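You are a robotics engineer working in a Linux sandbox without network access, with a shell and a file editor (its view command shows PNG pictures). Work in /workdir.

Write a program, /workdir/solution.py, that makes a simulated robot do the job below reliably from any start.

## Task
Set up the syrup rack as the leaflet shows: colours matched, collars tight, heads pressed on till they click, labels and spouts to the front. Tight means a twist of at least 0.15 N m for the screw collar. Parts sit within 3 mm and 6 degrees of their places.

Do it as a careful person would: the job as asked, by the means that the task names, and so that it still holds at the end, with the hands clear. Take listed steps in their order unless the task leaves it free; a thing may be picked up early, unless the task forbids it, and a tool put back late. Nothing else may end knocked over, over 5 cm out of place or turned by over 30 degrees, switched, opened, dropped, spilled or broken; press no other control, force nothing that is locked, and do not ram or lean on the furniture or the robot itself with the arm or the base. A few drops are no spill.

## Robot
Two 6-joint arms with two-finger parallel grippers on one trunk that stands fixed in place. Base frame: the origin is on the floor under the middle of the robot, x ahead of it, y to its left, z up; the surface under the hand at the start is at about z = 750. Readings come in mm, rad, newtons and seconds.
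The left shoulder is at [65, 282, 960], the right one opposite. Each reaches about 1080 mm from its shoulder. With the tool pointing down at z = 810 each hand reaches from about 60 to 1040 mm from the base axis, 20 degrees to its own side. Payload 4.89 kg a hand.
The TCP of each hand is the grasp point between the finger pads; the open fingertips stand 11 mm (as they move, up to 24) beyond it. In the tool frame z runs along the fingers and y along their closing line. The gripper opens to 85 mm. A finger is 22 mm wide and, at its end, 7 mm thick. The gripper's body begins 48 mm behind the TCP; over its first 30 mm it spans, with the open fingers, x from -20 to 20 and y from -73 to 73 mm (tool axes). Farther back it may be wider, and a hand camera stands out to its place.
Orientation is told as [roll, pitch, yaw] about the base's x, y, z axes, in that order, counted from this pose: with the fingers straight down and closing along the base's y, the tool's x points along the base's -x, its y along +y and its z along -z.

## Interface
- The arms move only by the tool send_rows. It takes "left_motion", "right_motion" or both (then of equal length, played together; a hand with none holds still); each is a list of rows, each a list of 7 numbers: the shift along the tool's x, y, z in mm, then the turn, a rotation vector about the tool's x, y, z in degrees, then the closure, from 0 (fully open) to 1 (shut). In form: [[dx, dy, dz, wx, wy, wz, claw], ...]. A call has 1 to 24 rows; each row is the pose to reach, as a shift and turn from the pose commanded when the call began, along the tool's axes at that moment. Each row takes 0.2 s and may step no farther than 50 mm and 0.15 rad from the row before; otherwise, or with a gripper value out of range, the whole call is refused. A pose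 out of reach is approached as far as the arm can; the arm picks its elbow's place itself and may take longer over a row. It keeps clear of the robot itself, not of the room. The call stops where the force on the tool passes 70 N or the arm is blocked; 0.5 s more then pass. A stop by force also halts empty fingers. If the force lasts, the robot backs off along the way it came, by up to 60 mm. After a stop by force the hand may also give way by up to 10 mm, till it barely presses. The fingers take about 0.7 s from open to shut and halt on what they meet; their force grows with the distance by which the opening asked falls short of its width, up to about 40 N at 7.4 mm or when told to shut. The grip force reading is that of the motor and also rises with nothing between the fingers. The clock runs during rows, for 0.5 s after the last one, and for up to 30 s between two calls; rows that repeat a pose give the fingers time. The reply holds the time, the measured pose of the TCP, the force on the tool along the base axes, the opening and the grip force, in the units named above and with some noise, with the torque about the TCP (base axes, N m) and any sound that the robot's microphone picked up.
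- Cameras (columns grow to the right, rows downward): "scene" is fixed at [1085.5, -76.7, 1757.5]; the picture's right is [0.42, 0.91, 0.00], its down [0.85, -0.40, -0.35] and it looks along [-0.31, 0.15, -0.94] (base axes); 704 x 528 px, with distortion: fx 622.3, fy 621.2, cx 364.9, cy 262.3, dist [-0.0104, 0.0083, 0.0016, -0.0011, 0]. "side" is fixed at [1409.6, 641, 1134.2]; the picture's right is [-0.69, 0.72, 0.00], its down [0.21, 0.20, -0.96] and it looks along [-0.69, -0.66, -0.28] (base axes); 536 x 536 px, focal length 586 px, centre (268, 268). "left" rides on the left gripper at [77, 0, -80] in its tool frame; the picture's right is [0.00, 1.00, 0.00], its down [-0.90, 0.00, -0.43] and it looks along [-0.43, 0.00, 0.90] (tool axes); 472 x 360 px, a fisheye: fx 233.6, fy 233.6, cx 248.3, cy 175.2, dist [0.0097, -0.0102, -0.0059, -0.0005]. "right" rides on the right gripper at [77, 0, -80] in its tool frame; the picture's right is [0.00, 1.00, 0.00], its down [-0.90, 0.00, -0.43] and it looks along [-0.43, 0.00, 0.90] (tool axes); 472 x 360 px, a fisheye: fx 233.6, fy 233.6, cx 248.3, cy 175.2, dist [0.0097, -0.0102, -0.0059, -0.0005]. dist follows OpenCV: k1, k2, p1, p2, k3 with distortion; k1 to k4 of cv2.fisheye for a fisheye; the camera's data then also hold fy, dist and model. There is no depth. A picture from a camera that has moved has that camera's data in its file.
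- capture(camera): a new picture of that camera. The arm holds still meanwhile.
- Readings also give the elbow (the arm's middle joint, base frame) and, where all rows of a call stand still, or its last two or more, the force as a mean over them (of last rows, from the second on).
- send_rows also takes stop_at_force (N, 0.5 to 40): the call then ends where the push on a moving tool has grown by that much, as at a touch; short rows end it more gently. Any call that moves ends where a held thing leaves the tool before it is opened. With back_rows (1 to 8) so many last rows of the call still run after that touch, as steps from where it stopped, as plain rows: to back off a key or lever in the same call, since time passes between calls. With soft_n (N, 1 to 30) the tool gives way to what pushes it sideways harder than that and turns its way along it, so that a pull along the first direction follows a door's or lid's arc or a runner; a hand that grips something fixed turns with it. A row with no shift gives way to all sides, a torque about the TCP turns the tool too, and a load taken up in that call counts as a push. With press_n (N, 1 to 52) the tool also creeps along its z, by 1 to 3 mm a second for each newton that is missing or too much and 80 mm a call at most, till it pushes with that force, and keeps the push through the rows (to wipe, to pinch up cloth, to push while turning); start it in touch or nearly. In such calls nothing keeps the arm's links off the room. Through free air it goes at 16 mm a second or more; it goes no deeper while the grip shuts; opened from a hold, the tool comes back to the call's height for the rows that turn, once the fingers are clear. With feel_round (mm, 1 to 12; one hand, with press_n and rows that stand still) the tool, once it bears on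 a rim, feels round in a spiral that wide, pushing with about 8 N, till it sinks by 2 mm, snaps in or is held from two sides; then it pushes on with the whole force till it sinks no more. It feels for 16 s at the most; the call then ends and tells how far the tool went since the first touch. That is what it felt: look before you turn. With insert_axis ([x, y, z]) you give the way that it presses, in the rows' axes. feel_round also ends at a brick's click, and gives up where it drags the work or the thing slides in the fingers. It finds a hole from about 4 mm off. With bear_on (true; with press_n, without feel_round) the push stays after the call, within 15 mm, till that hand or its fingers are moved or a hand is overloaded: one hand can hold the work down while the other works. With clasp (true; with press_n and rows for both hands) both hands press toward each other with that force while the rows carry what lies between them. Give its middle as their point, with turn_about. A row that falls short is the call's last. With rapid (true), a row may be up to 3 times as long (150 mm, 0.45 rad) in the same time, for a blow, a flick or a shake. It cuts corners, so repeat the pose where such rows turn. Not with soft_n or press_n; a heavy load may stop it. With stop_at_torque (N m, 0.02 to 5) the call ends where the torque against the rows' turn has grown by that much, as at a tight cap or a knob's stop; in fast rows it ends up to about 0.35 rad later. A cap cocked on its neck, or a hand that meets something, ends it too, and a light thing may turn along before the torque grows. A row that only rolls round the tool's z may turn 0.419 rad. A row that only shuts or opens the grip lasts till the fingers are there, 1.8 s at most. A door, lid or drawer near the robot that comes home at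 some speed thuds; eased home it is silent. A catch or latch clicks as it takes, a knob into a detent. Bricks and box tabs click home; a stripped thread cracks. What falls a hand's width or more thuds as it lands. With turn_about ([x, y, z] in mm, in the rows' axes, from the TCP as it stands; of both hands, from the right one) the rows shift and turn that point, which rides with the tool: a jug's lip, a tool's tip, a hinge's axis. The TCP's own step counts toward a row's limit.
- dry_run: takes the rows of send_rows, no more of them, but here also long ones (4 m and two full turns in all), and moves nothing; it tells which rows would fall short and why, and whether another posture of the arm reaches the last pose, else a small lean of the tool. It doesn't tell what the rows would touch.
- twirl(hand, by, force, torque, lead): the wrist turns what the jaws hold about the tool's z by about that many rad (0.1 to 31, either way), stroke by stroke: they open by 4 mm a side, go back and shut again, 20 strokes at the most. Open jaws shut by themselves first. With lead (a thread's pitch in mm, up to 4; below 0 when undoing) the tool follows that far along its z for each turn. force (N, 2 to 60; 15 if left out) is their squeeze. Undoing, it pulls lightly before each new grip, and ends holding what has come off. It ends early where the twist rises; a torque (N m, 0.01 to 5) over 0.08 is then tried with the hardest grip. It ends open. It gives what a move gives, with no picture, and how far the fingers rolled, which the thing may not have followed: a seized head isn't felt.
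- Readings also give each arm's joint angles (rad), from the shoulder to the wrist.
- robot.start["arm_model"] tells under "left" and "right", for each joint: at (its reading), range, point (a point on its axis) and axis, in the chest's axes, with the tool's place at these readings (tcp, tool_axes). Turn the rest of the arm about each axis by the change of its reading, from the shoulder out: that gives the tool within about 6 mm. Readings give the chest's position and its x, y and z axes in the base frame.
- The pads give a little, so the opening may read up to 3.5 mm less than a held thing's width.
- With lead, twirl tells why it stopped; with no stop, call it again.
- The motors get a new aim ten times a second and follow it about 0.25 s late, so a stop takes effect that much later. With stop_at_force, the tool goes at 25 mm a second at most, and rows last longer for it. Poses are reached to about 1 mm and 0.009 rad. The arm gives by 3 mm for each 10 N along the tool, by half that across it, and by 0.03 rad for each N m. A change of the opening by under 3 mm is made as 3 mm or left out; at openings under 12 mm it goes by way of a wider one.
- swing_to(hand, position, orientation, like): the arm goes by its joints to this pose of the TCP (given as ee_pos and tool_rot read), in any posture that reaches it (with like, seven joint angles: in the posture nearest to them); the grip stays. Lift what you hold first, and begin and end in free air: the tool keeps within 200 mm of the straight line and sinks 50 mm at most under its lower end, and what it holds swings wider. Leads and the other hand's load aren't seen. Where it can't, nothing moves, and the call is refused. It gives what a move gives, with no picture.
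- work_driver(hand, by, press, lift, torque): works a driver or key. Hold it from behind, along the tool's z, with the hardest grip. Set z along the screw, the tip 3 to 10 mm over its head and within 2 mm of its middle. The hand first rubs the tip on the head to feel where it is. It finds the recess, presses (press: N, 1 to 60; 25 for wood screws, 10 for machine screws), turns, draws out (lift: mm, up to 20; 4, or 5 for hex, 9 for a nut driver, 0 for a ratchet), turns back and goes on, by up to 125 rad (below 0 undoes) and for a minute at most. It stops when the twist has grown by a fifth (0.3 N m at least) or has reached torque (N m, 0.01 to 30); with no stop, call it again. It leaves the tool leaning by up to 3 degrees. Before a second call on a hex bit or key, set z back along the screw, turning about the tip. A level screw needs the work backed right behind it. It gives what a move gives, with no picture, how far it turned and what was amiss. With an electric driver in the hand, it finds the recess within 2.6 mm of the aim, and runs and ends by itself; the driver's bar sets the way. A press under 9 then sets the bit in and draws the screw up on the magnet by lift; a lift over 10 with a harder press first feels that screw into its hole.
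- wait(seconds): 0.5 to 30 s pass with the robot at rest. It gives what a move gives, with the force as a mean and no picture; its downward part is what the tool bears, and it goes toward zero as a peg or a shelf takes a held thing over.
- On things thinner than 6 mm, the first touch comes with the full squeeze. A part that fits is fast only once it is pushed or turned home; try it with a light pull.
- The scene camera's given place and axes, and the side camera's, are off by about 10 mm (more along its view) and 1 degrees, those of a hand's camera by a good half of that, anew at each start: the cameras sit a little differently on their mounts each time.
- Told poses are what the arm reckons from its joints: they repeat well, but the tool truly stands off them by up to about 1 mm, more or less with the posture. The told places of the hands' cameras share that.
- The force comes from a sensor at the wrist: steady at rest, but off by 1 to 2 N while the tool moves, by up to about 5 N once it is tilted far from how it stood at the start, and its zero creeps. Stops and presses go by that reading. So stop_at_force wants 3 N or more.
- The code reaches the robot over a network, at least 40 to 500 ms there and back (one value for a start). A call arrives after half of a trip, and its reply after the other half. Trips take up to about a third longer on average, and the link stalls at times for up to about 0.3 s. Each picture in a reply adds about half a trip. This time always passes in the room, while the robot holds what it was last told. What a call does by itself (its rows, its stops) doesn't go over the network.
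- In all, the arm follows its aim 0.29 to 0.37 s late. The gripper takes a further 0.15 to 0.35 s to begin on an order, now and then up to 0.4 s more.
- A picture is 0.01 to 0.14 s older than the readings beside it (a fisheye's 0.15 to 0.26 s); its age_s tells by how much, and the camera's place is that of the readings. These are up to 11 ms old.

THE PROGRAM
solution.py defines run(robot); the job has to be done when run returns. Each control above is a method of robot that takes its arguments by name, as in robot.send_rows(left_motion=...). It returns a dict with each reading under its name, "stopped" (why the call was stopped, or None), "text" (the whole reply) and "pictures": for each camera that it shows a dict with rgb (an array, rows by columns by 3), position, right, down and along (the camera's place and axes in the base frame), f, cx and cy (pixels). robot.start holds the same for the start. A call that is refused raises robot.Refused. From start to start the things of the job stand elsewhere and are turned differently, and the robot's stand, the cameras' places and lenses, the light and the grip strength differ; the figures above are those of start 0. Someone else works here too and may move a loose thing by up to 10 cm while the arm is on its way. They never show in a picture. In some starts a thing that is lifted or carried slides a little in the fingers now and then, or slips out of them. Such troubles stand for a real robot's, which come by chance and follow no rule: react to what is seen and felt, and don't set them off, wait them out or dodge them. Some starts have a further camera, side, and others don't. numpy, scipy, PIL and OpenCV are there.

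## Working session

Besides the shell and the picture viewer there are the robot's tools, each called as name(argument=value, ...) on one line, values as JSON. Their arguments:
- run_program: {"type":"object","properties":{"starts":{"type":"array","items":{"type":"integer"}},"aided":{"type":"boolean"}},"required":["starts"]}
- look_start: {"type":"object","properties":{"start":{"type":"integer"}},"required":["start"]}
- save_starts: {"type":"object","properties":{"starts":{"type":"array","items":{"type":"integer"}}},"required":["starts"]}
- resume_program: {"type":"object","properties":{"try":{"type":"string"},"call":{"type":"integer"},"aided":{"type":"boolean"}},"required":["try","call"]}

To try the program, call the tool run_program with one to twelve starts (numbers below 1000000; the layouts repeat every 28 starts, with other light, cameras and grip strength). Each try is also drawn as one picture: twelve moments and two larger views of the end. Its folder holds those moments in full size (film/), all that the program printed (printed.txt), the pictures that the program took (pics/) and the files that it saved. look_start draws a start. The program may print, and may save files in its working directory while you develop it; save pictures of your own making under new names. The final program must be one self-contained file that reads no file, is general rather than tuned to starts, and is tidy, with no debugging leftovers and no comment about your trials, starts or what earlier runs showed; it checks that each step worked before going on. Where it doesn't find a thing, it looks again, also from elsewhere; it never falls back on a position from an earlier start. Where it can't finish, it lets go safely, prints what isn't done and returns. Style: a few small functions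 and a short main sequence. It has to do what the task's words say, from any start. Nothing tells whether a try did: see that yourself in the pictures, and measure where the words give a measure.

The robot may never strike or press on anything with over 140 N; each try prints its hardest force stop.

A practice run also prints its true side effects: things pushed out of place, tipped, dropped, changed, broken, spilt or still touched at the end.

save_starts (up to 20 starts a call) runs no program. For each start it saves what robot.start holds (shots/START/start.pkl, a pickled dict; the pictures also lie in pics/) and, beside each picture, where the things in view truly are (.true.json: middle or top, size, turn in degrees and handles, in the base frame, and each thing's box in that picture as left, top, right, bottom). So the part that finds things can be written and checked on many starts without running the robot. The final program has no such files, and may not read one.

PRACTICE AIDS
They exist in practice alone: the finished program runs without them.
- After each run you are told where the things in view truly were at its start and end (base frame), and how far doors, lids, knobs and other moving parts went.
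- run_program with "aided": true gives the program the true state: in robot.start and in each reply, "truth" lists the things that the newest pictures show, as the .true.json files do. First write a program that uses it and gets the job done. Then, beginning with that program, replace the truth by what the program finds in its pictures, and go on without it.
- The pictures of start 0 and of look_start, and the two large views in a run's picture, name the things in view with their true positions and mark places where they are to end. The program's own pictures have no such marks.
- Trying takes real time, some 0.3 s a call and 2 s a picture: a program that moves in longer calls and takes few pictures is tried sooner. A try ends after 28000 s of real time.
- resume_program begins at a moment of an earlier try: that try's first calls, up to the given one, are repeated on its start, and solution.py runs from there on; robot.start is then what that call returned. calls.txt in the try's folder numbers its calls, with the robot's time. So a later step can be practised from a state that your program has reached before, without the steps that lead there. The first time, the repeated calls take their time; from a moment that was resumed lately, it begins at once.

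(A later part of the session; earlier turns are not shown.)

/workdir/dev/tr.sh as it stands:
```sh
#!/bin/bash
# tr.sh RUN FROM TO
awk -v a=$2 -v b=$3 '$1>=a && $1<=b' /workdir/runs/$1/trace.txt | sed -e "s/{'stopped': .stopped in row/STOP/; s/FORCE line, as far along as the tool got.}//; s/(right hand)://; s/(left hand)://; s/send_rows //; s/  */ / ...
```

```bash
cd /workdir && grep -H '!!' runs/015_*/trace.txt | grep -v 'screw collar.*89[0-9]\.\] -> .*89[0-9]\.\]' | sed 's/runs.015_start//; s/.trace.txt//; s/  */ /g' | cut -c1-190
```

```text
56:177 !! MOVED cream pump [810. 27. 858.] -> [811. 30. 858.] yaw 86.0 86.0 tilt 0 1 in tool [-2.2 -3.3 67.6] [-1.2 -0.2 67.6]
56:184 !! MOVED cream pump [809. 23. 860.] -> [810. 28. 858.] yaw 25.0 24.0 tilt 3 0 in tool [ 1.3 -0. 66.1] [ 7.1 0.6 67.5]
59: 43 !! MOVED caramel flask [ 696. -479. 775.] -> [ 675. -491. 775.] yaw -88.0 -158.0 tilt 90 90
59: 44 !! MOVED caramel flask [ 675. -491. 775.] -> [ 638. -514. 775.] yaw -158.0 -88.0 tilt 90 90
59:107 !! MOVED caramel flask [ 593. -515. 820.] -> [ 592. -512. 819.] yaw 1.0 1.0 tilt 2 0 in tool [ 9.6 -0.2 45.1] [10.9 2.8 45.8]
59:215 !! MOVED mint flask [ 798. -491. 864.] -> [766. -34. 956.] yaw -2.0 52.0 tilt 0 0 in tool [-0.2 -0.4 31.9] [ 0.1 -1. 48.4]
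59:292 !! MOVED screw collar2 [864. 232. 801.] -> [ 687. -153. 983.] yaw 89.0 142.0 tilt 0 0 in tool [-0.9 0.2 17. ] [-1. -0.5 11.8]
59:304 !! MOVED screw collar2 [ 685. -156. 908.] -> [ 686. -156. 892.] yaw 144.0 54.0 tilt 12 0 in tool [-0.9 0.5 5.7] [-0.4 1. 16. ]
59:405 !! MOVED screw collar0 [773. -40. 949.] -> [774. -40. 906.] yaw 157.0 157.0 tilt 1 1 in tool [-0.7 0.4 16.8] [-0.8 -0.1 13. ]
59:406 !! MOVED screw collar0 [774. -40. 906.] -> [774. -42. 896.] yaw 157.0 155.0 tilt 1 0 in tool [-0.8 -0.1 13. ] [ 1. 0.6 23. ]
63: 73 !! MOVED syrup rack [791. 74. 768.] -> [848. 55. 768.] yaw 90.0 87.0 tilt 0 0 in tool [ 1.4 35.4 94.3] [-56.6 14.9 80.1]
63:427 !! MOVED orange pump head [793. 287. 776.] -> [793. 288. 768.] yaw 89.0 89.0 tilt 0 0 in tool [12.3 6. 21.5] [12.7 5.1 29.8]
63:461 !! MOVED orange pump head [793. 287. 777.] -> [793. 288. 768.] yaw 88.0 90.0 tilt 0 0 in tool [11.8 5.6 21.6] [12.3 4.7 30.7]
66:281 !! MOVED screw collar2 [736. -12. 906.] -> [738. -13. 896.] yaw -179.0 -178.0 tilt 0 0 in tool [ 1.7 -0.2 16.7] [-0.5 -0.1 26.7]
66:306 !! MOVED screw collar1 [735. 58. 906.] -> [736. 59. 896.] yaw 179.0 -178.0 tilt 0 0 in tool [ 1.5 0.2 16.3] [ 1.3 1.7 26.3]
66:393 !! MOVED orange pump head [843. 287. 776.] -> [843. 289. 768.] yaw 90.0 92.0 tilt 1 0 in tool [13.6 6.2 19.8] [14.6 4.5 27.8]
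66:477 !! MOVED orange pump head [844. 286. 777.] -> [843. 288. 768.] yaw 94.0 95.0 tilt 0 0 in tool [14.3 6.6 19.5] [14.7 4.3 28.5]
67: 87 !! MOVED mint flask [ 795. -515. 820.] -> [ 792. -515. 819.] yaw 90.0 90.0 tilt 2 0 in tool [28.4 0. 31.6] [30.8 0. 29.5]
67:285 !! MOVED purple jam jar [631. -58. 456.] -> [739. 58. 456.] yaw -10.0 -90.0 tilt 0 0
67:296 !! MOVED screw collar1 [727. -77. 906.] -> [726. -78. 896.] yaw 177.0 174.0 tilt 0 0 in tool [ 0.5 0.8 17.2] [ 1.8 1.1 27.2]
67:323 !! MOVED screw collar2 [729. -6. 906.] -> [728. -6. 896.] yaw 170.0 169.0 tilt 0 0 in tool [-0.7 -0.2 17.1] [-1.3 -0.8 27.1]
67:351 !! MOVED screw collar0 [732. 67. 906.] -> [730. 66. 896.] yaw 175.0 171.0 tilt 0 0 in tool [-0. -0.3 16.3] [-2.3 -0.9 26.3]
67:590 !! MOVED orange pump head [744. 189. 776.] -> [744. 188. 768.] yaw 91.0 92.0 tilt 0 0 in tool [12.1 6.1 19. ] [11.5 6.9 27.2]
68: 79 !! MOVED mint flask [ 746. -332. 775.] -> [ 747. -332. 816.] yaw 5.0 -66.0 tilt 90 83 in tool [17.2 -0.4 45.5] [13.7 0.8 47.3]
68: 85 !! MOVED mint flask [ 776. -339. 821.] -> [ 781. -336. 819.] yaw -2.0 3.0 tilt 6 0 in tool [12.3 1.9 46.9] [ 8.2 4.7 51.2]
68:107 !! MOVED vanilla flask [ 593. -489. 864.] -> [ 762. -63. 1023.] yaw 59.0 153.0 tilt 0 0 in tool [-1.6 0.3 31.5] [-0.8 -0.8 35.7]
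68:110 !! MOVED vanilla flask [788. 54. 931.] -> [788. 54. 860.] yaw 174.0 174.0 tilt 0 1 in tool [-0.9 -0.2 35.8] [-1. -0.9 39.8]
68:126 !! MOVED caramel flask [ 710. -148. 870.] -> [716. 60. 929.] yaw -142.0 174.0 tilt 0 1 in tool [-0.4 0.5 31.9] [ 0.1 0.3 38.3]
68:237 !! MOVED screw collar1 [786. 54. 906.] -> [788. 55. 896.] yaw -96.0 -96.0 tilt 0 0 in tool [-1.4 0.2 17.2] [ 0.8 0.6 27.3]
68:262 !! MOVED screw collar2 [715. 61. 906.] -> [716. 62. 896.] yaw -98.0 -97.0 tilt 0 0 in tool [ 0.2 -0.1 17.3] [ 1.8 -0.1 27.3]
68:287 !! MOVED screw collar0 [644. 68. 906.] -> [644. 70. 896.] yaw -97.0 -96.0 tilt 0 0 in tool [-0.1 -0. 16.8] [ 1.2 -1.5 26.8]
68:373 !! MOVED green pump head [742. 308. 775.] -> [742. 311. 768.] yaw 88.0 94.0 tilt 3 0 in tool [12.5 -6.3 23.6] [12.1 -9.4 30.5]
68:394 !! MOVED green pump head [742. 309. 777.] -> [742. 310. 768.] yaw 93.0 92.0 tilt 2 0 in tool [12.3 -7.3 21.6] [11.9 -8.2 30.8]
70: 85 !! MOVED caramel flask [645. -66. 863.] -> [647. -65. 832.] yaw 30.0 30.0 tilt 3 1 in tool [16.4 0. 29.2] [17.7 -0.1 32.4]
70:117 !! MOVED mint flask [ 719. -319. 821.] -> [ 720. -325. 819.] yaw 90.0 90.0 tilt 5 0 in tool [ 2.7 -0.3 22.9] [-0.1 0.6 28.6]
70:176 !! MOVED mint flask [ 719. -325. 864.] -> [ 779. -9. 1009.] yaw 90.0 -4.0 tilt 0 1 in tool [-1.3 0. 32.2] [-1.9 0.4 36.8]
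70:361 !! MOVED orange pump head [747. 237. 777.] -> [748. 239. 767.] yaw 92.0 89.0 tilt 1 32 in tool [14.4 6.3 22.3] [16.4 5.1 32.4]
70:380 !! MOVED orange pump [719. 36. 858.] -> [722. 35. 859.] yaw 74.0 74.0 tilt 0 2
70:456 !! MOVED orange pump [725. 34. 859.] -> [721. 35. 859.] yaw 74.0 74.0 tilt 4 2 in tool [ -2.4 -3.1 104.1] [ -3.1 -5.4 106.7]
70:479 !! MOVED caramel flask [723. 34. 828.] -> [720. 35. 828.] yaw -9.0 -9.0 tilt 4 2
70:479 !! MOVED orange pump [726. 34. 859.] -> [722. 35. 859.] yaw 74.0 74.0 tilt 4 2 in tool [ -5.6 -4.1 103.5] [ -3.3 -5.4 106.4]
70:481 !! MOVED orange pump [722. 35. 859.] -> [725. 34. 859.] yaw 74.0 74.0 tilt 3 4 in tool [ -3.1 -5.1 103.9] [ -2. -3.3 106.2]
70:485 !! MOVED caramel flask [722. 34. 828.] -> [718. 35. 827.] yaw -9.0 -9.0 tilt 4 0
70:485 !! MOVED orange pump [725. 34. 859.] -> [719. 35. 858.] yaw 74.0 74.0 tilt 4 0 in tool [ -2.2 -3.5 106.4] [121.5 169.2 -30.2]
70:619 !! MOVED orange pump head [747. 236. 772.] -> [747. 238. 767.] yaw 77.0 86.0 tilt 18 21 in tool [11. -4.4 22.7] [ 9.5 -5.7 28. ]
70:663 !! MOVED orange pump head [717. 20. 944.] -> [718. 20. 940.] yaw -3.0 -3.0 tilt 15 10 in tool [11.3 -3.8 21.4] [11.6 -4.2 14.2]
71:207 !! MOVED screw collar2 [631. -13. 906.] -> [630. -13. 896.] yaw 89.0 93.0 tilt 0 0 in tool [ 1.3 0.2 16.7] [ 1.7 -0.5 26.7]
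71:257 !! MOVED screw collar0 [772. -33. 905.] -> [772. -32. 896.] yaw 81.0 80.0 tilt 0 0 in tool [-1.4 -0.1 17.7] [-2.4 -0.3 27. ]
71:318 !! MOVED orange pump head [745. 186. 777.] -> [746. 184. 767.] yaw 90.0 75.0 tilt 0 17 in tool [11.7 5.7 22.4] [11.6 7.9 32.5]
71:360 !! MOVED orange pump head [747. 181. 771.] -> [746. 181. 767.] yaw 75.0 73.0 tilt 19 22 in tool [10.1 4.8 23.8] [ 9.1 3.3 28. ]
71:402 !! MOVED orange pump head [747. 177. 771.] -> [746. 178. 768.] yaw 73.0 71.0 tilt 18 22 in tool [11.5 5.2 22. ] [11. 3.9 25.2]
75: 51 !! MOVED mint flask [ 788. -156. 785.] -> [ 794. -164. 778.] yaw 129.0 86.0 tilt 90 93 in tool [-31.3 0.4 9. ] [-31.9 11.3 13.1]
75:101 !! MOVED vanilla flask [ 808. -230. 825.] -> [ 808. -230. 866.] yaw 87.0 86.0 tilt 0 0 in tool [ 0.3 0.6 32. ] [ 0.2 0.7 35.9]
75:141 !! MOVED mint flask [ 596. -490. 864.] -> [ 705. -374. 1027.] yaw 32.0 132.0 tilt 0 1 in tool [-0.7 -0.5 32.5] [-1.1 -0. 38.2]
75:301 !! MOVED screw collar0 [816. 188. 801.] -> [815. 181. 766.] yaw 90.0 96.0 tilt 0 0 in tool [ 0.9 -0.3 17. ] [ 21.6 43. 206.8]
75:324 !! MOVED screw collar0 [769. -54. 906.] -> [769. -55. 896.] yaw 45.0 42.0 tilt 0 0 in tool [ 1.5 -0.3 16.9] [ 0.6 -0.7 26.9]
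75:462 !! MOVED orange pump head [746. 185. 777.] -> [747. 183. 767.] yaw 89.0 76.0 tilt 0 19 in tool [12. 6.6 19.8] [11.9 8.9 29.9]
75:475 !! MOVED orange pump head [748. 181. 802.] -> [844. 286. 765.] yaw 76.0 126.0 tilt 18 76 in tool [10.1 6.3 20.8] [158.6 -17.5 213. ]
75:495 !! MOVED orange pump head [844. 286. 765.] -> [850. 284. 766.] yaw 126.0 74.0 tilt 76 90 in tool [ 8.6 -5.8 25.3] [ 8.4 0.5 24.3]
75:624 !! MOVED orange pump head [849. 284. 765.] -> [854. 283. 764.] yaw 51.0 49.0 tilt 94 91 in tool [ 7.8 -4.7 25.6] [10. -0.1 26.8]
75:627 !! MOVED orange pump head [854. 284. 799.] -> [794. 213. 768.] yaw 49.0 -97.0 tilt 91 180 in tool [ 9.9 0. 27.1] [ 53.9 55.9 230.3]
77:259 !! MOVED screw collar0 [ 685. -156. 906.] -> [ 684. -157. 896.] yaw 151.0 152.0 tilt 0 0 in tool [-1.1 -0. 16.9] [ 0. 0.7 26.9]
77:310 !! MOVED screw collar1 [756. -31. 906.] -> [755. -32. 896.] yaw 150.0 147.0 tilt 0 0 in tool [-0.7 0. 16.9] [ 0.6 0.5 27. ]
78: 57 !! MOVED caramel flask [ 746. -263. 820.] -> [ 750. -262. 819.] yaw 91.0 91.0 tilt 3 0 in tool [17.1 1.5 41.9] [18.4 5.6 42.3]
78:246 !! MOVED screw collar2 [780. -8. 906.] -> [781. -6. 896.] yaw -171.0 -168.0 tilt 1 0 in tool [ 1.9 0.1 16.7] [ 0.1 1.1 26.7]
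78:274 !! MOVED screw collar1 [759. 61. 906.] -> [759. 62. 896.] yaw -171.0 -174.0 tilt 1 0 in tool [-0.7 0.3 16.3] [-0.1 -0.4 26.6]
78:302 !! MOVED screw collar0 [737. 130. 906.] -> [737. 132. 896.] yaw -163.0 -158.0 tilt 0 0 in tool [-0.8 -0.7 17.1] [ 0.8 -2. 27.1]
78:321 !! MOVED cream pump head [856. 455. 804.] -> [906. 355. 768.] yaw 128.0 -57.0 tilt 0 180 in tool [14.3 3. 21.4] [ 51.2 18.1 219.2]
78:321 !! MOVED green pump head [844. 360. 768.] -> [844. 356. 768.] yaw 90.0 73.0 tilt 0 0 in tool [-67.8 52.3 57.3] [ 9.1 -27.4 218.9]
79:245 !! MOVED screw collar2 [802. 24. 906.] -> [801. 25. 896.] yaw -40.0 -39.0 tilt 0 0 in tool [-1.1 -0.1 17.1] [ 0.2 -0.7 27.1]
79:271 !! MOVED screw collar1 [751. -30. 906.] -> [752. -29. 896.] yaw -31.0 -33.0 tilt 0 0 in tool [-0.4 -0.4 18.1] [-0.3 1.1 28.1]
79:351 !! MOVED orange pump head [842. 135. 777.] -> [844. 132. 767.] yaw 90.0 74.0 tilt 2 22 in tool [11.7 6.1 21.3] [12.2 9.5 31.4]
79:360 !! MOVED green pump head [842. 209. 768.] -> [841. 198. 770.] yaw 90.0 72.0 tilt 0 0 in tool [ 38.7 -66.5 23.3] [ 33.8 -57.4 58.2]
79:360 !! MOVED wide draining board [828. 209. 814.] -> [828. 203. 815.] yaw 90.0 91.0 tilt 0 1 in tool [ 26. -71.9 -22.8] [ 23.7 -67.3 13.3]
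79:368 !! MOVED orange pump head [845. 130. 775.] -> [849. 139. 766.] yaw 75.0 87.0 tilt 17 55 in tool [11.4 6.6 23.7] [18.5 -0.2 33. ]
79:369 !! MOVED orange pump head [849. 139. 766.] -> [850. 142. 765.] yaw 87.0 102.0 tilt 55 76 in tool [18.5 -0.2 33. ] [ 20.1 -2.5 108.7]
79:403 !! MOVED wooden tray [ 528. -475. 757.] -> [ 602. -487. 758.] yaw 89.0 115.0 tilt 0 0
79:425 !! MOVED wooden tray [ 602. -487. 757.] -> [ 597. -502. 757.] yaw 115.0 121.0 tilt 0 0 in tool [-36.5 94.7 22.5] [-27.1 108.7 30.4]
79:446 !! MOVED wooden tray [ 597. -502. 757.] -> [ 610. -491. 757.] yaw 121.0 125.0 tilt 0 0
79:464 !! MOVED wooden tray [ 610. -491. 757.] -> [ 637. -493. 757.] yaw 125.0 131.0 tilt 0 0
```

```bash
cd /workdir && dev/tr.sh 015_start59 40 125 190 | grep -v 'find \(leaflet\|board\|collar\|.* pump\|.* head\)'; echo ======; dev/tr.sh 015_start67 140 163 190; echo =====; dev/tr.sh 015_start77 113 135 190; echo ====; dev/tr.sh 015_start75 130 150 190
```

```text
 40 find_front rack -> (768.0 -99.0 767.5 h16.7 t0.0) err[-1. 0. -0.5] h17.0 t0
 40 find_front green flask -> (798.0 -486.4 775.1 h68.3 t92.0) err[0. 0.6 0.1] h98.0 t90
 40 find_front orange flask -> (695.7 -478.3 775.0 h112.9 t91.5) FACES? err[-0.3 0.7 0. ] h-88.0 t90
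 40 find_front cream flask -> (815.7 -288.4 825.0 h165.8 t0.0) err[-1.3 0.6 0. ] h167.0 t0
 40 right_flask cream
 40 right_flask -> True
 40 right_flask orange
 40 stand_aside orange flask
 40 plan orange flask -> right (-7.5 0.0 21.0 h180.0 t150.0) (595.0 -515.0 818.0 h30.0 t0.0) (695.7 -478.3 775.0 h112.9 t91.5) FACES? err[-0.3 0.7 0. ] h-88.0 t90
 40 plan orange flask -> right (-7.5 0.0 21.0 h180.0 t150.0) (595.0 -515.0 818.0 h30.0 t0.0) (695.7 -478.3 775.0 h112.9 t91.5) FACES? err[-0.3 0.7 0. ] h-88.0 t90
 43 !! MOVED caramel flask [ 696. -479. 775.] -> [ 675. -491. 775.] yaw -88.0 -158.0 tilt 90 90
 44 !! MOVED caramel flask [ 675. -491. 775.] -> [ 638. -514. 775.] yaw -158.0 -88.0 tilt 90 90
 45 confirm right orange flask -> (695.7 -478.3 775.0 h112.9 t91.5) UNSURE FACES? err[57.7 35.7 0. ] h-88.0 t90
 45 take orange flask -> (695.7 -478.3 775.0 h112.9 t91.5) UNSURE FACES? err[57.7 35.7 0. ] h-88.0 t90
 45 PRINT the orange flask is not where it was
 45 right_flask orange
 55 find orange flask -> 0.70 (637.0 -512.6 774.4 h-5.0 t89.9) FACES? err[-1. 1.4 -0.6] h-88.0 t90
 55 find_front orange flask -> (637.0 -512.6 774.4 h-5.0 t89.9) err[-1. 1.4 -0.6] h-88.0 t90
 55 stand_aside orange flask
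 55 plan orange flask -> right (-3.9 0.0 46.5 h180.0 t165.0) (595.0 -515.0 818.0 h0.0 t0.0) (637.0 -512.6 774.4 h-5.0 t89.9) err[-1. 1.4 -0.6] h-88.0 t90
 55 plan orange flask -> right (-3.9 0.0 46.5 h180.0 t165.0) (595.0 -515.0 818.0 h0.0 t0.0) (637.0 -512.6 774.4 h-5.0 t89.9) err[-1. 1.4 -0.6] h-88.0 t90
 58 confirm right orange flask -> 0.51 (640.3 -511.9 773.1 h-150.7 t90.0) err[ 2.3 2.1 -1.9] h-88.0 t90
 62 take orange flask -> (640.3 -511.9 773.1 h-150.7 t90.0) UNSURE err[ 2.3 2.1 -1.9] h-88.0 t90
 62 PRINT the fingers did not get the orange flask
 62 right_flask orange
 73 find orange flask -> 0.71 (637.5 -513.2 774.3 h165.8 t90.4) FACES? err[-0.5 0.8 -0.7] h-88.0 t90
 73 find_front orange flask -> (637.5 -513.2 774.3 h165.8 t90.4) err[-0.5 0.8 -0.7] h-88.0 t90
 73 stand_aside orange flask
 73 plan orange flask -> right (-3.9 0.0 46.5 h180.0 t165.0) (595.0 -515.0 818.0 h0.0 t0.0) (637.5 -513.2 774.3 h165.8 t90.4) err[-0.5 0.8 -0.7] h-88.0 t90
 73 plan orange flask -> right (-3.9 0.0 46.5 h180.0 t165.0) (595.0 -515.0 818.0 h0.0 t0.0) (637.5 -513.2 774.3 h165.8 t90.4) err[-0.5 0.8 -0.7] h-88.0 t90
 76 confirm right orange flask -> 0.51 (636.2 -512.5 773.4 h-160.2 t89.6) err[-1.8 1.5 -1.6] h-88.0 t90
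 80 take orange flask -> (636.2 -512.5 773.4 h-160.2 t89.6) UNSURE err[-1.8 1.5 -1.6] h-88.0 t90
 80 PRINT the fingers did not get the orange flask
 80 right_flask orange
 91 find orange flask -> 0.70 (637.4 -513.4 774.6 h169.8 t90.3) FACES? err[-0.6 0.6 -0.4] h-88.0 t90
 91 find_front orange flask -> (637.4 -513.4 774.6 h169.8 t90.3) err[-0.6 0.6 -0.4] h-88.0 t90
 91 stand_aside orange flask
 91 plan orange flask -> right (-3.9 0.0 46.5 h180.0 t165.0) (595.0 -515.0 818.0 h0.0 t0.0) (637.4 -513.4 774.6 h169.8 t90.3) err[-0.6 0.6 -0.4] h-88.0 t90
 91 plan orange flask -> right (-3.9 0.0 46.5 h180.0 t165.0) (595.0 -515.0 818.0 h0.0 t0.0) (637.4 -513.4 774.6 h169.8 t90.3) err[-0.6 0.6 -0.4] h-88.0 t90
 94 confirm right orange flask -> 0.50 (636.1 -512.6 773.6 h-157.1 t89.6) err[-1.9 1.4 -1.4] h-88.0 t90
100 check_hold right -> 0.31 (635.9 -511.8 773.6 h-158.9 t89.6) err[-1.1 0.2 -2.4] h118.0 t91 hold [ 7.49 -0.17 45.19 0.38 15.07 -0.23]
101 take orange flask -> right (595.0 -515.0 818.0 h0.0 t0.0) (636.4 -513.2 817.4 h177.7 t90.2) err[-0.6 -1.2 41.4] h118.0 t91
101 set_down right (595.0 -515.0 818.0 h0.0 t0.0)
106 lower right (595.0 -515.0 818.0 h0.0 t0.0) 18 12 -> 2.44 (595.1 -515.0 820.4 h0.3 t0.3) err[-41.9 -3. 44.4] h118.0 t91
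107 !! MOVED caramel flask [ 593. -515. 820.] -> [ 592. -512. 819.] yaw 1.0 1.0 tilt 2 0 in tool [ 9.6 -0.2 45.1] [10.9 2.8 45.8]
108 right_flask orange
119 find orange flask -> 0.71 (591.2 -511.5 819.0 h-1.2 t0.0) FACES? err[-0.8 0.5 0. ] h1.0 t0
119 find_front orange flask -> (591.2 -511.5 819.0 h-1.2 t0.0) err[-0.8 0.5 0. ] h1.0 t0
119 right_flask -> True
119 right_flask green
119 stand_aside green flask
119 plan green flask -> right (-7.5 0.0 21.0 h180.0 t150.0) (795.0 -490.0 818.0 h0.0 t0.0) (798.0 -486.4 775.1 h68.3 t92.0) err[0. 0.6 0.1] h98.0 t90
119 plan green flask -> right (-7.5 0.0 21.0 h180.0 t150.0) (795.0 -490.0 818.0 h0.0 t0.0) (798.0 -486.4 775.1 h68.3 t92.0) err[0. 0.6 0.1] h98.0 t90
122 confirm right green flask -> 0.47 (797.9 -480.0 775.9 h57.2 t91.7) err[-0.1 7. 0.9] h98.0 t90
122 take green flask -> (797.9 -480.0 775.9 h57.2 t91.7) err[-0.1 7. 0.9] h98.0 t90
122 PRINT the green flask has shifted
122 right_flask green
122 stand_aside green flask
122 plan green flask -> right (-7.5 0.0 21.0 h180.0 t150.0) (795.0 -490.0 818.0 h0.0 t0.0) (797.9 -480.0 775.9 h57.2 t91.7) err[-0.1 7. 0.9] h98.0 t90
122 plan green flask -> right (-7.5 0.0 21.0 h180.0 t150.0) (795.0 -490.0 818.0 h0.0 t0.0) (797.9 -480.0 775.9 h57.2 t91.7) err[-0.1 7. 0.9] h98.0 t90
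124 confirm right green flask -> 0.50 (797.8 -481.0 775.9 h52.8 t91.6) err[-0.2 6. 0.9] h98.0 t90
======
141 lower right (727.7 -5.2 826.5 h87.2 t0.0) 38 6 -> -3.08 (727.8 -5.0 823.4 h87.3 t0.2) err[ -1.2 1. -113.6] h87.0 t0
144 confirm right orange flask -> 0.62 (727.5 -4.7 826.5 h88.1 t0.0) err[-0.5 1.3 -0.5] h87.0 t0
144 seat_flask orange
144 seat_flask -> True
144 seat_flask green
144 plan green flask -> right (0.0 0.0 32.0 h180.0 t180.0) (731.3 66.7 826.5 h87.2 t0.0) (792.0 -514.4 819.0 h90.8 t0.0) err[-0. 0.6 0. ] h90.0 t0
144 plan green flask -> right (0.0 0.0 32.0 h180.0 t180.0) (731.3 66.7 826.5 h87.2 t0.0) (792.0 -514.4 819.0 h90.8 t0.0) err[-0. 0.6 0. ] h90.0 t0
147 confirm right green flask -> 0.45 (791.6 -514.2 819.0 h88.0 t0.0) err[-0.4 0.8 0. ] h90.0 t0
153 check_hold right -> 0.19 (791.3 -514.3 819.0 h88.0 t0.0) err[-0.7 0.7 0. ] h90.0 t0 hold [ 0.05 0.81 32.19 0.08 -0.04 -0.09]
154 take green flask -> right (731.3 66.7 826.5 h87.2 t0.0) (790.9 -514.3 863.4 h88.0 t0.0) err[-1.1 0.7 44.4] h90.0 t0
157 check_hold right -> 0.21 (730.0 66.7 932.2 h87.5 t0.2) err[-0. 0.7 -4.8] h89.0 t0 hold [-0.06 0.21 37.06 0.08 -0.04 -0.09]
157 confirm right rack -> 0.85 (727.6 -5.8 767.5 h87.3 t0.0) err[-0.4 -0.8 -0.5] h88.0 t0
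160 lower right (731.0 66.1 826.5 h87.3 t0.0) 38 6 -> -4.07 (731.3 65.7 822.4 h87.5 t0.4) err[ 1.3 -0.3 -114.6] h89.0 t0
160 PRINT there is no pocket under the green flask
160 set_down right (791.3 -514.3 819.0 h88.0 t0.0)
=====
115 confirm right cream flask -> 0.84 (683.8 -157.8 826.5 h60.5 t0.0) err[-0.2 -0.8 -0.5] h61.0 t0
115 seat_flask cream
115 seat_flask -> True
115 seat_flask orange
115 plan orange flask -> right (0.0 0.0 32.0 h180.0 t180.0) (719.5 -94.7 826.5 h61.0 t0.0) (718.2 -309.9 825.0 h132.1 t0.0) err[ 0.2 0.1 -0. ] h132.0 t0
115 plan orange flask -> right (0.0 0.0 32.0 h180.0 t180.0) (719.5 -94.7 826.5 h61.0 t0.0) (718.2 -309.9 825.0 h132.1 t0.0) err[ 0.2 0.1 -0. ] h132.0 t0
119 confirm right orange flask -> 0.47 (717.6 -310.5 825.0 h133.2 t0.0) err[-0.4 -0.5 -0. ] h132.0 t0
125 check_hold right -> 0.15 (718.2 -312.4 825.0 h133.2 t0.0) err[ 0.2 -2.4 -0. ] h132.0 t0 hold [ 1.86 1.01 31.61 0.14 -0.18 0.18]
126 take orange flask -> right (719.5 -94.7 826.5 h61.0 t0.0) (718.0 -312.3 870.2 h133.2 t0.0) err[-0. -2.3 45.2] h132.0 t0
129 check_hold right -> 0.35 (720.6 -95.4 931.7 h60.9 t0.4) err[-1.4 -1.4 -4.3] h60.0 t0 hold [ 1.83 0.5 36.3 0.14 -0.18 0.19]
129 confirm right rack -> 0.82 (719.2 -94.2 767.5 h61.0 t0.0) err[-0.8 0.8 -0.5] h61.0 t0
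132 lower right (719.2 -94.2 826.5 h61.0 t0.0) 38 6 -> -4.31 (718.8 -94.3 822.2 h61.2 t0.2) err[ -3.2 -0.3 -113.8] h60.0 t0
132 PRINT there is no pocket under the orange flask
132 set_down right (718.2 -312.4 825.0 h133.2 t0.0)
====
133 confirm right green flask -> 0.51 (596.3 -489.8 819.0 h32.4 t0.0) err[0.3 0.2 0. ] h31.0 t0
139 check_hold right -> 0.29 (596.4 -490.3 819.0 h32.4 t0.1) err[ 0.4 -0.3 -0. ] h32.0 t0 hold [ -0.54 0.05 32.31 -0.35 0.72 -180.01]
140 take green flask -> right (770.7 -54.1 826.5 h-47.3 t0.0) (596.4 -490.4 864.2 h32.4 t0.1) err[ 0.4 -0.4 45.2] h32.0 t0
141 !! MOVED mint flask [ 596. -490. 864.] -> [ 705. -374. 1027.] yaw 32.0 132.0 tilt 0 1 in tool [-0.7 -0.5 32.5] [-1.1 -0. 38.2]
144 check_hold right -> 0.22 (772.3 -53.9 924.8 h-47.6 t0.4) err[ 1.3 0.1 -7.2] h-48.0 t0 hold [ -0.59 -1.16 45.52 -0.41 0.72 -179.99]
144 confirm right rack -> 0.76 (721.8 -1.8 767.5 h-46.9 t0.0) err[ 0.8 0.2 -0.5] h-47.0 t0
147 lower right (771.0 -54.4 826.5 h-46.9 t0.0) 38 6 -> -5.75 (771.0 -54.3 820.8 h-46.6 t0.1) err[ -0. -0.3 -111.2] h-48.0 t0
147 PRINT there is no pocket under the green flask
147 set_down right (596.4 -490.3 819.0 h32.4 t0.1)
```

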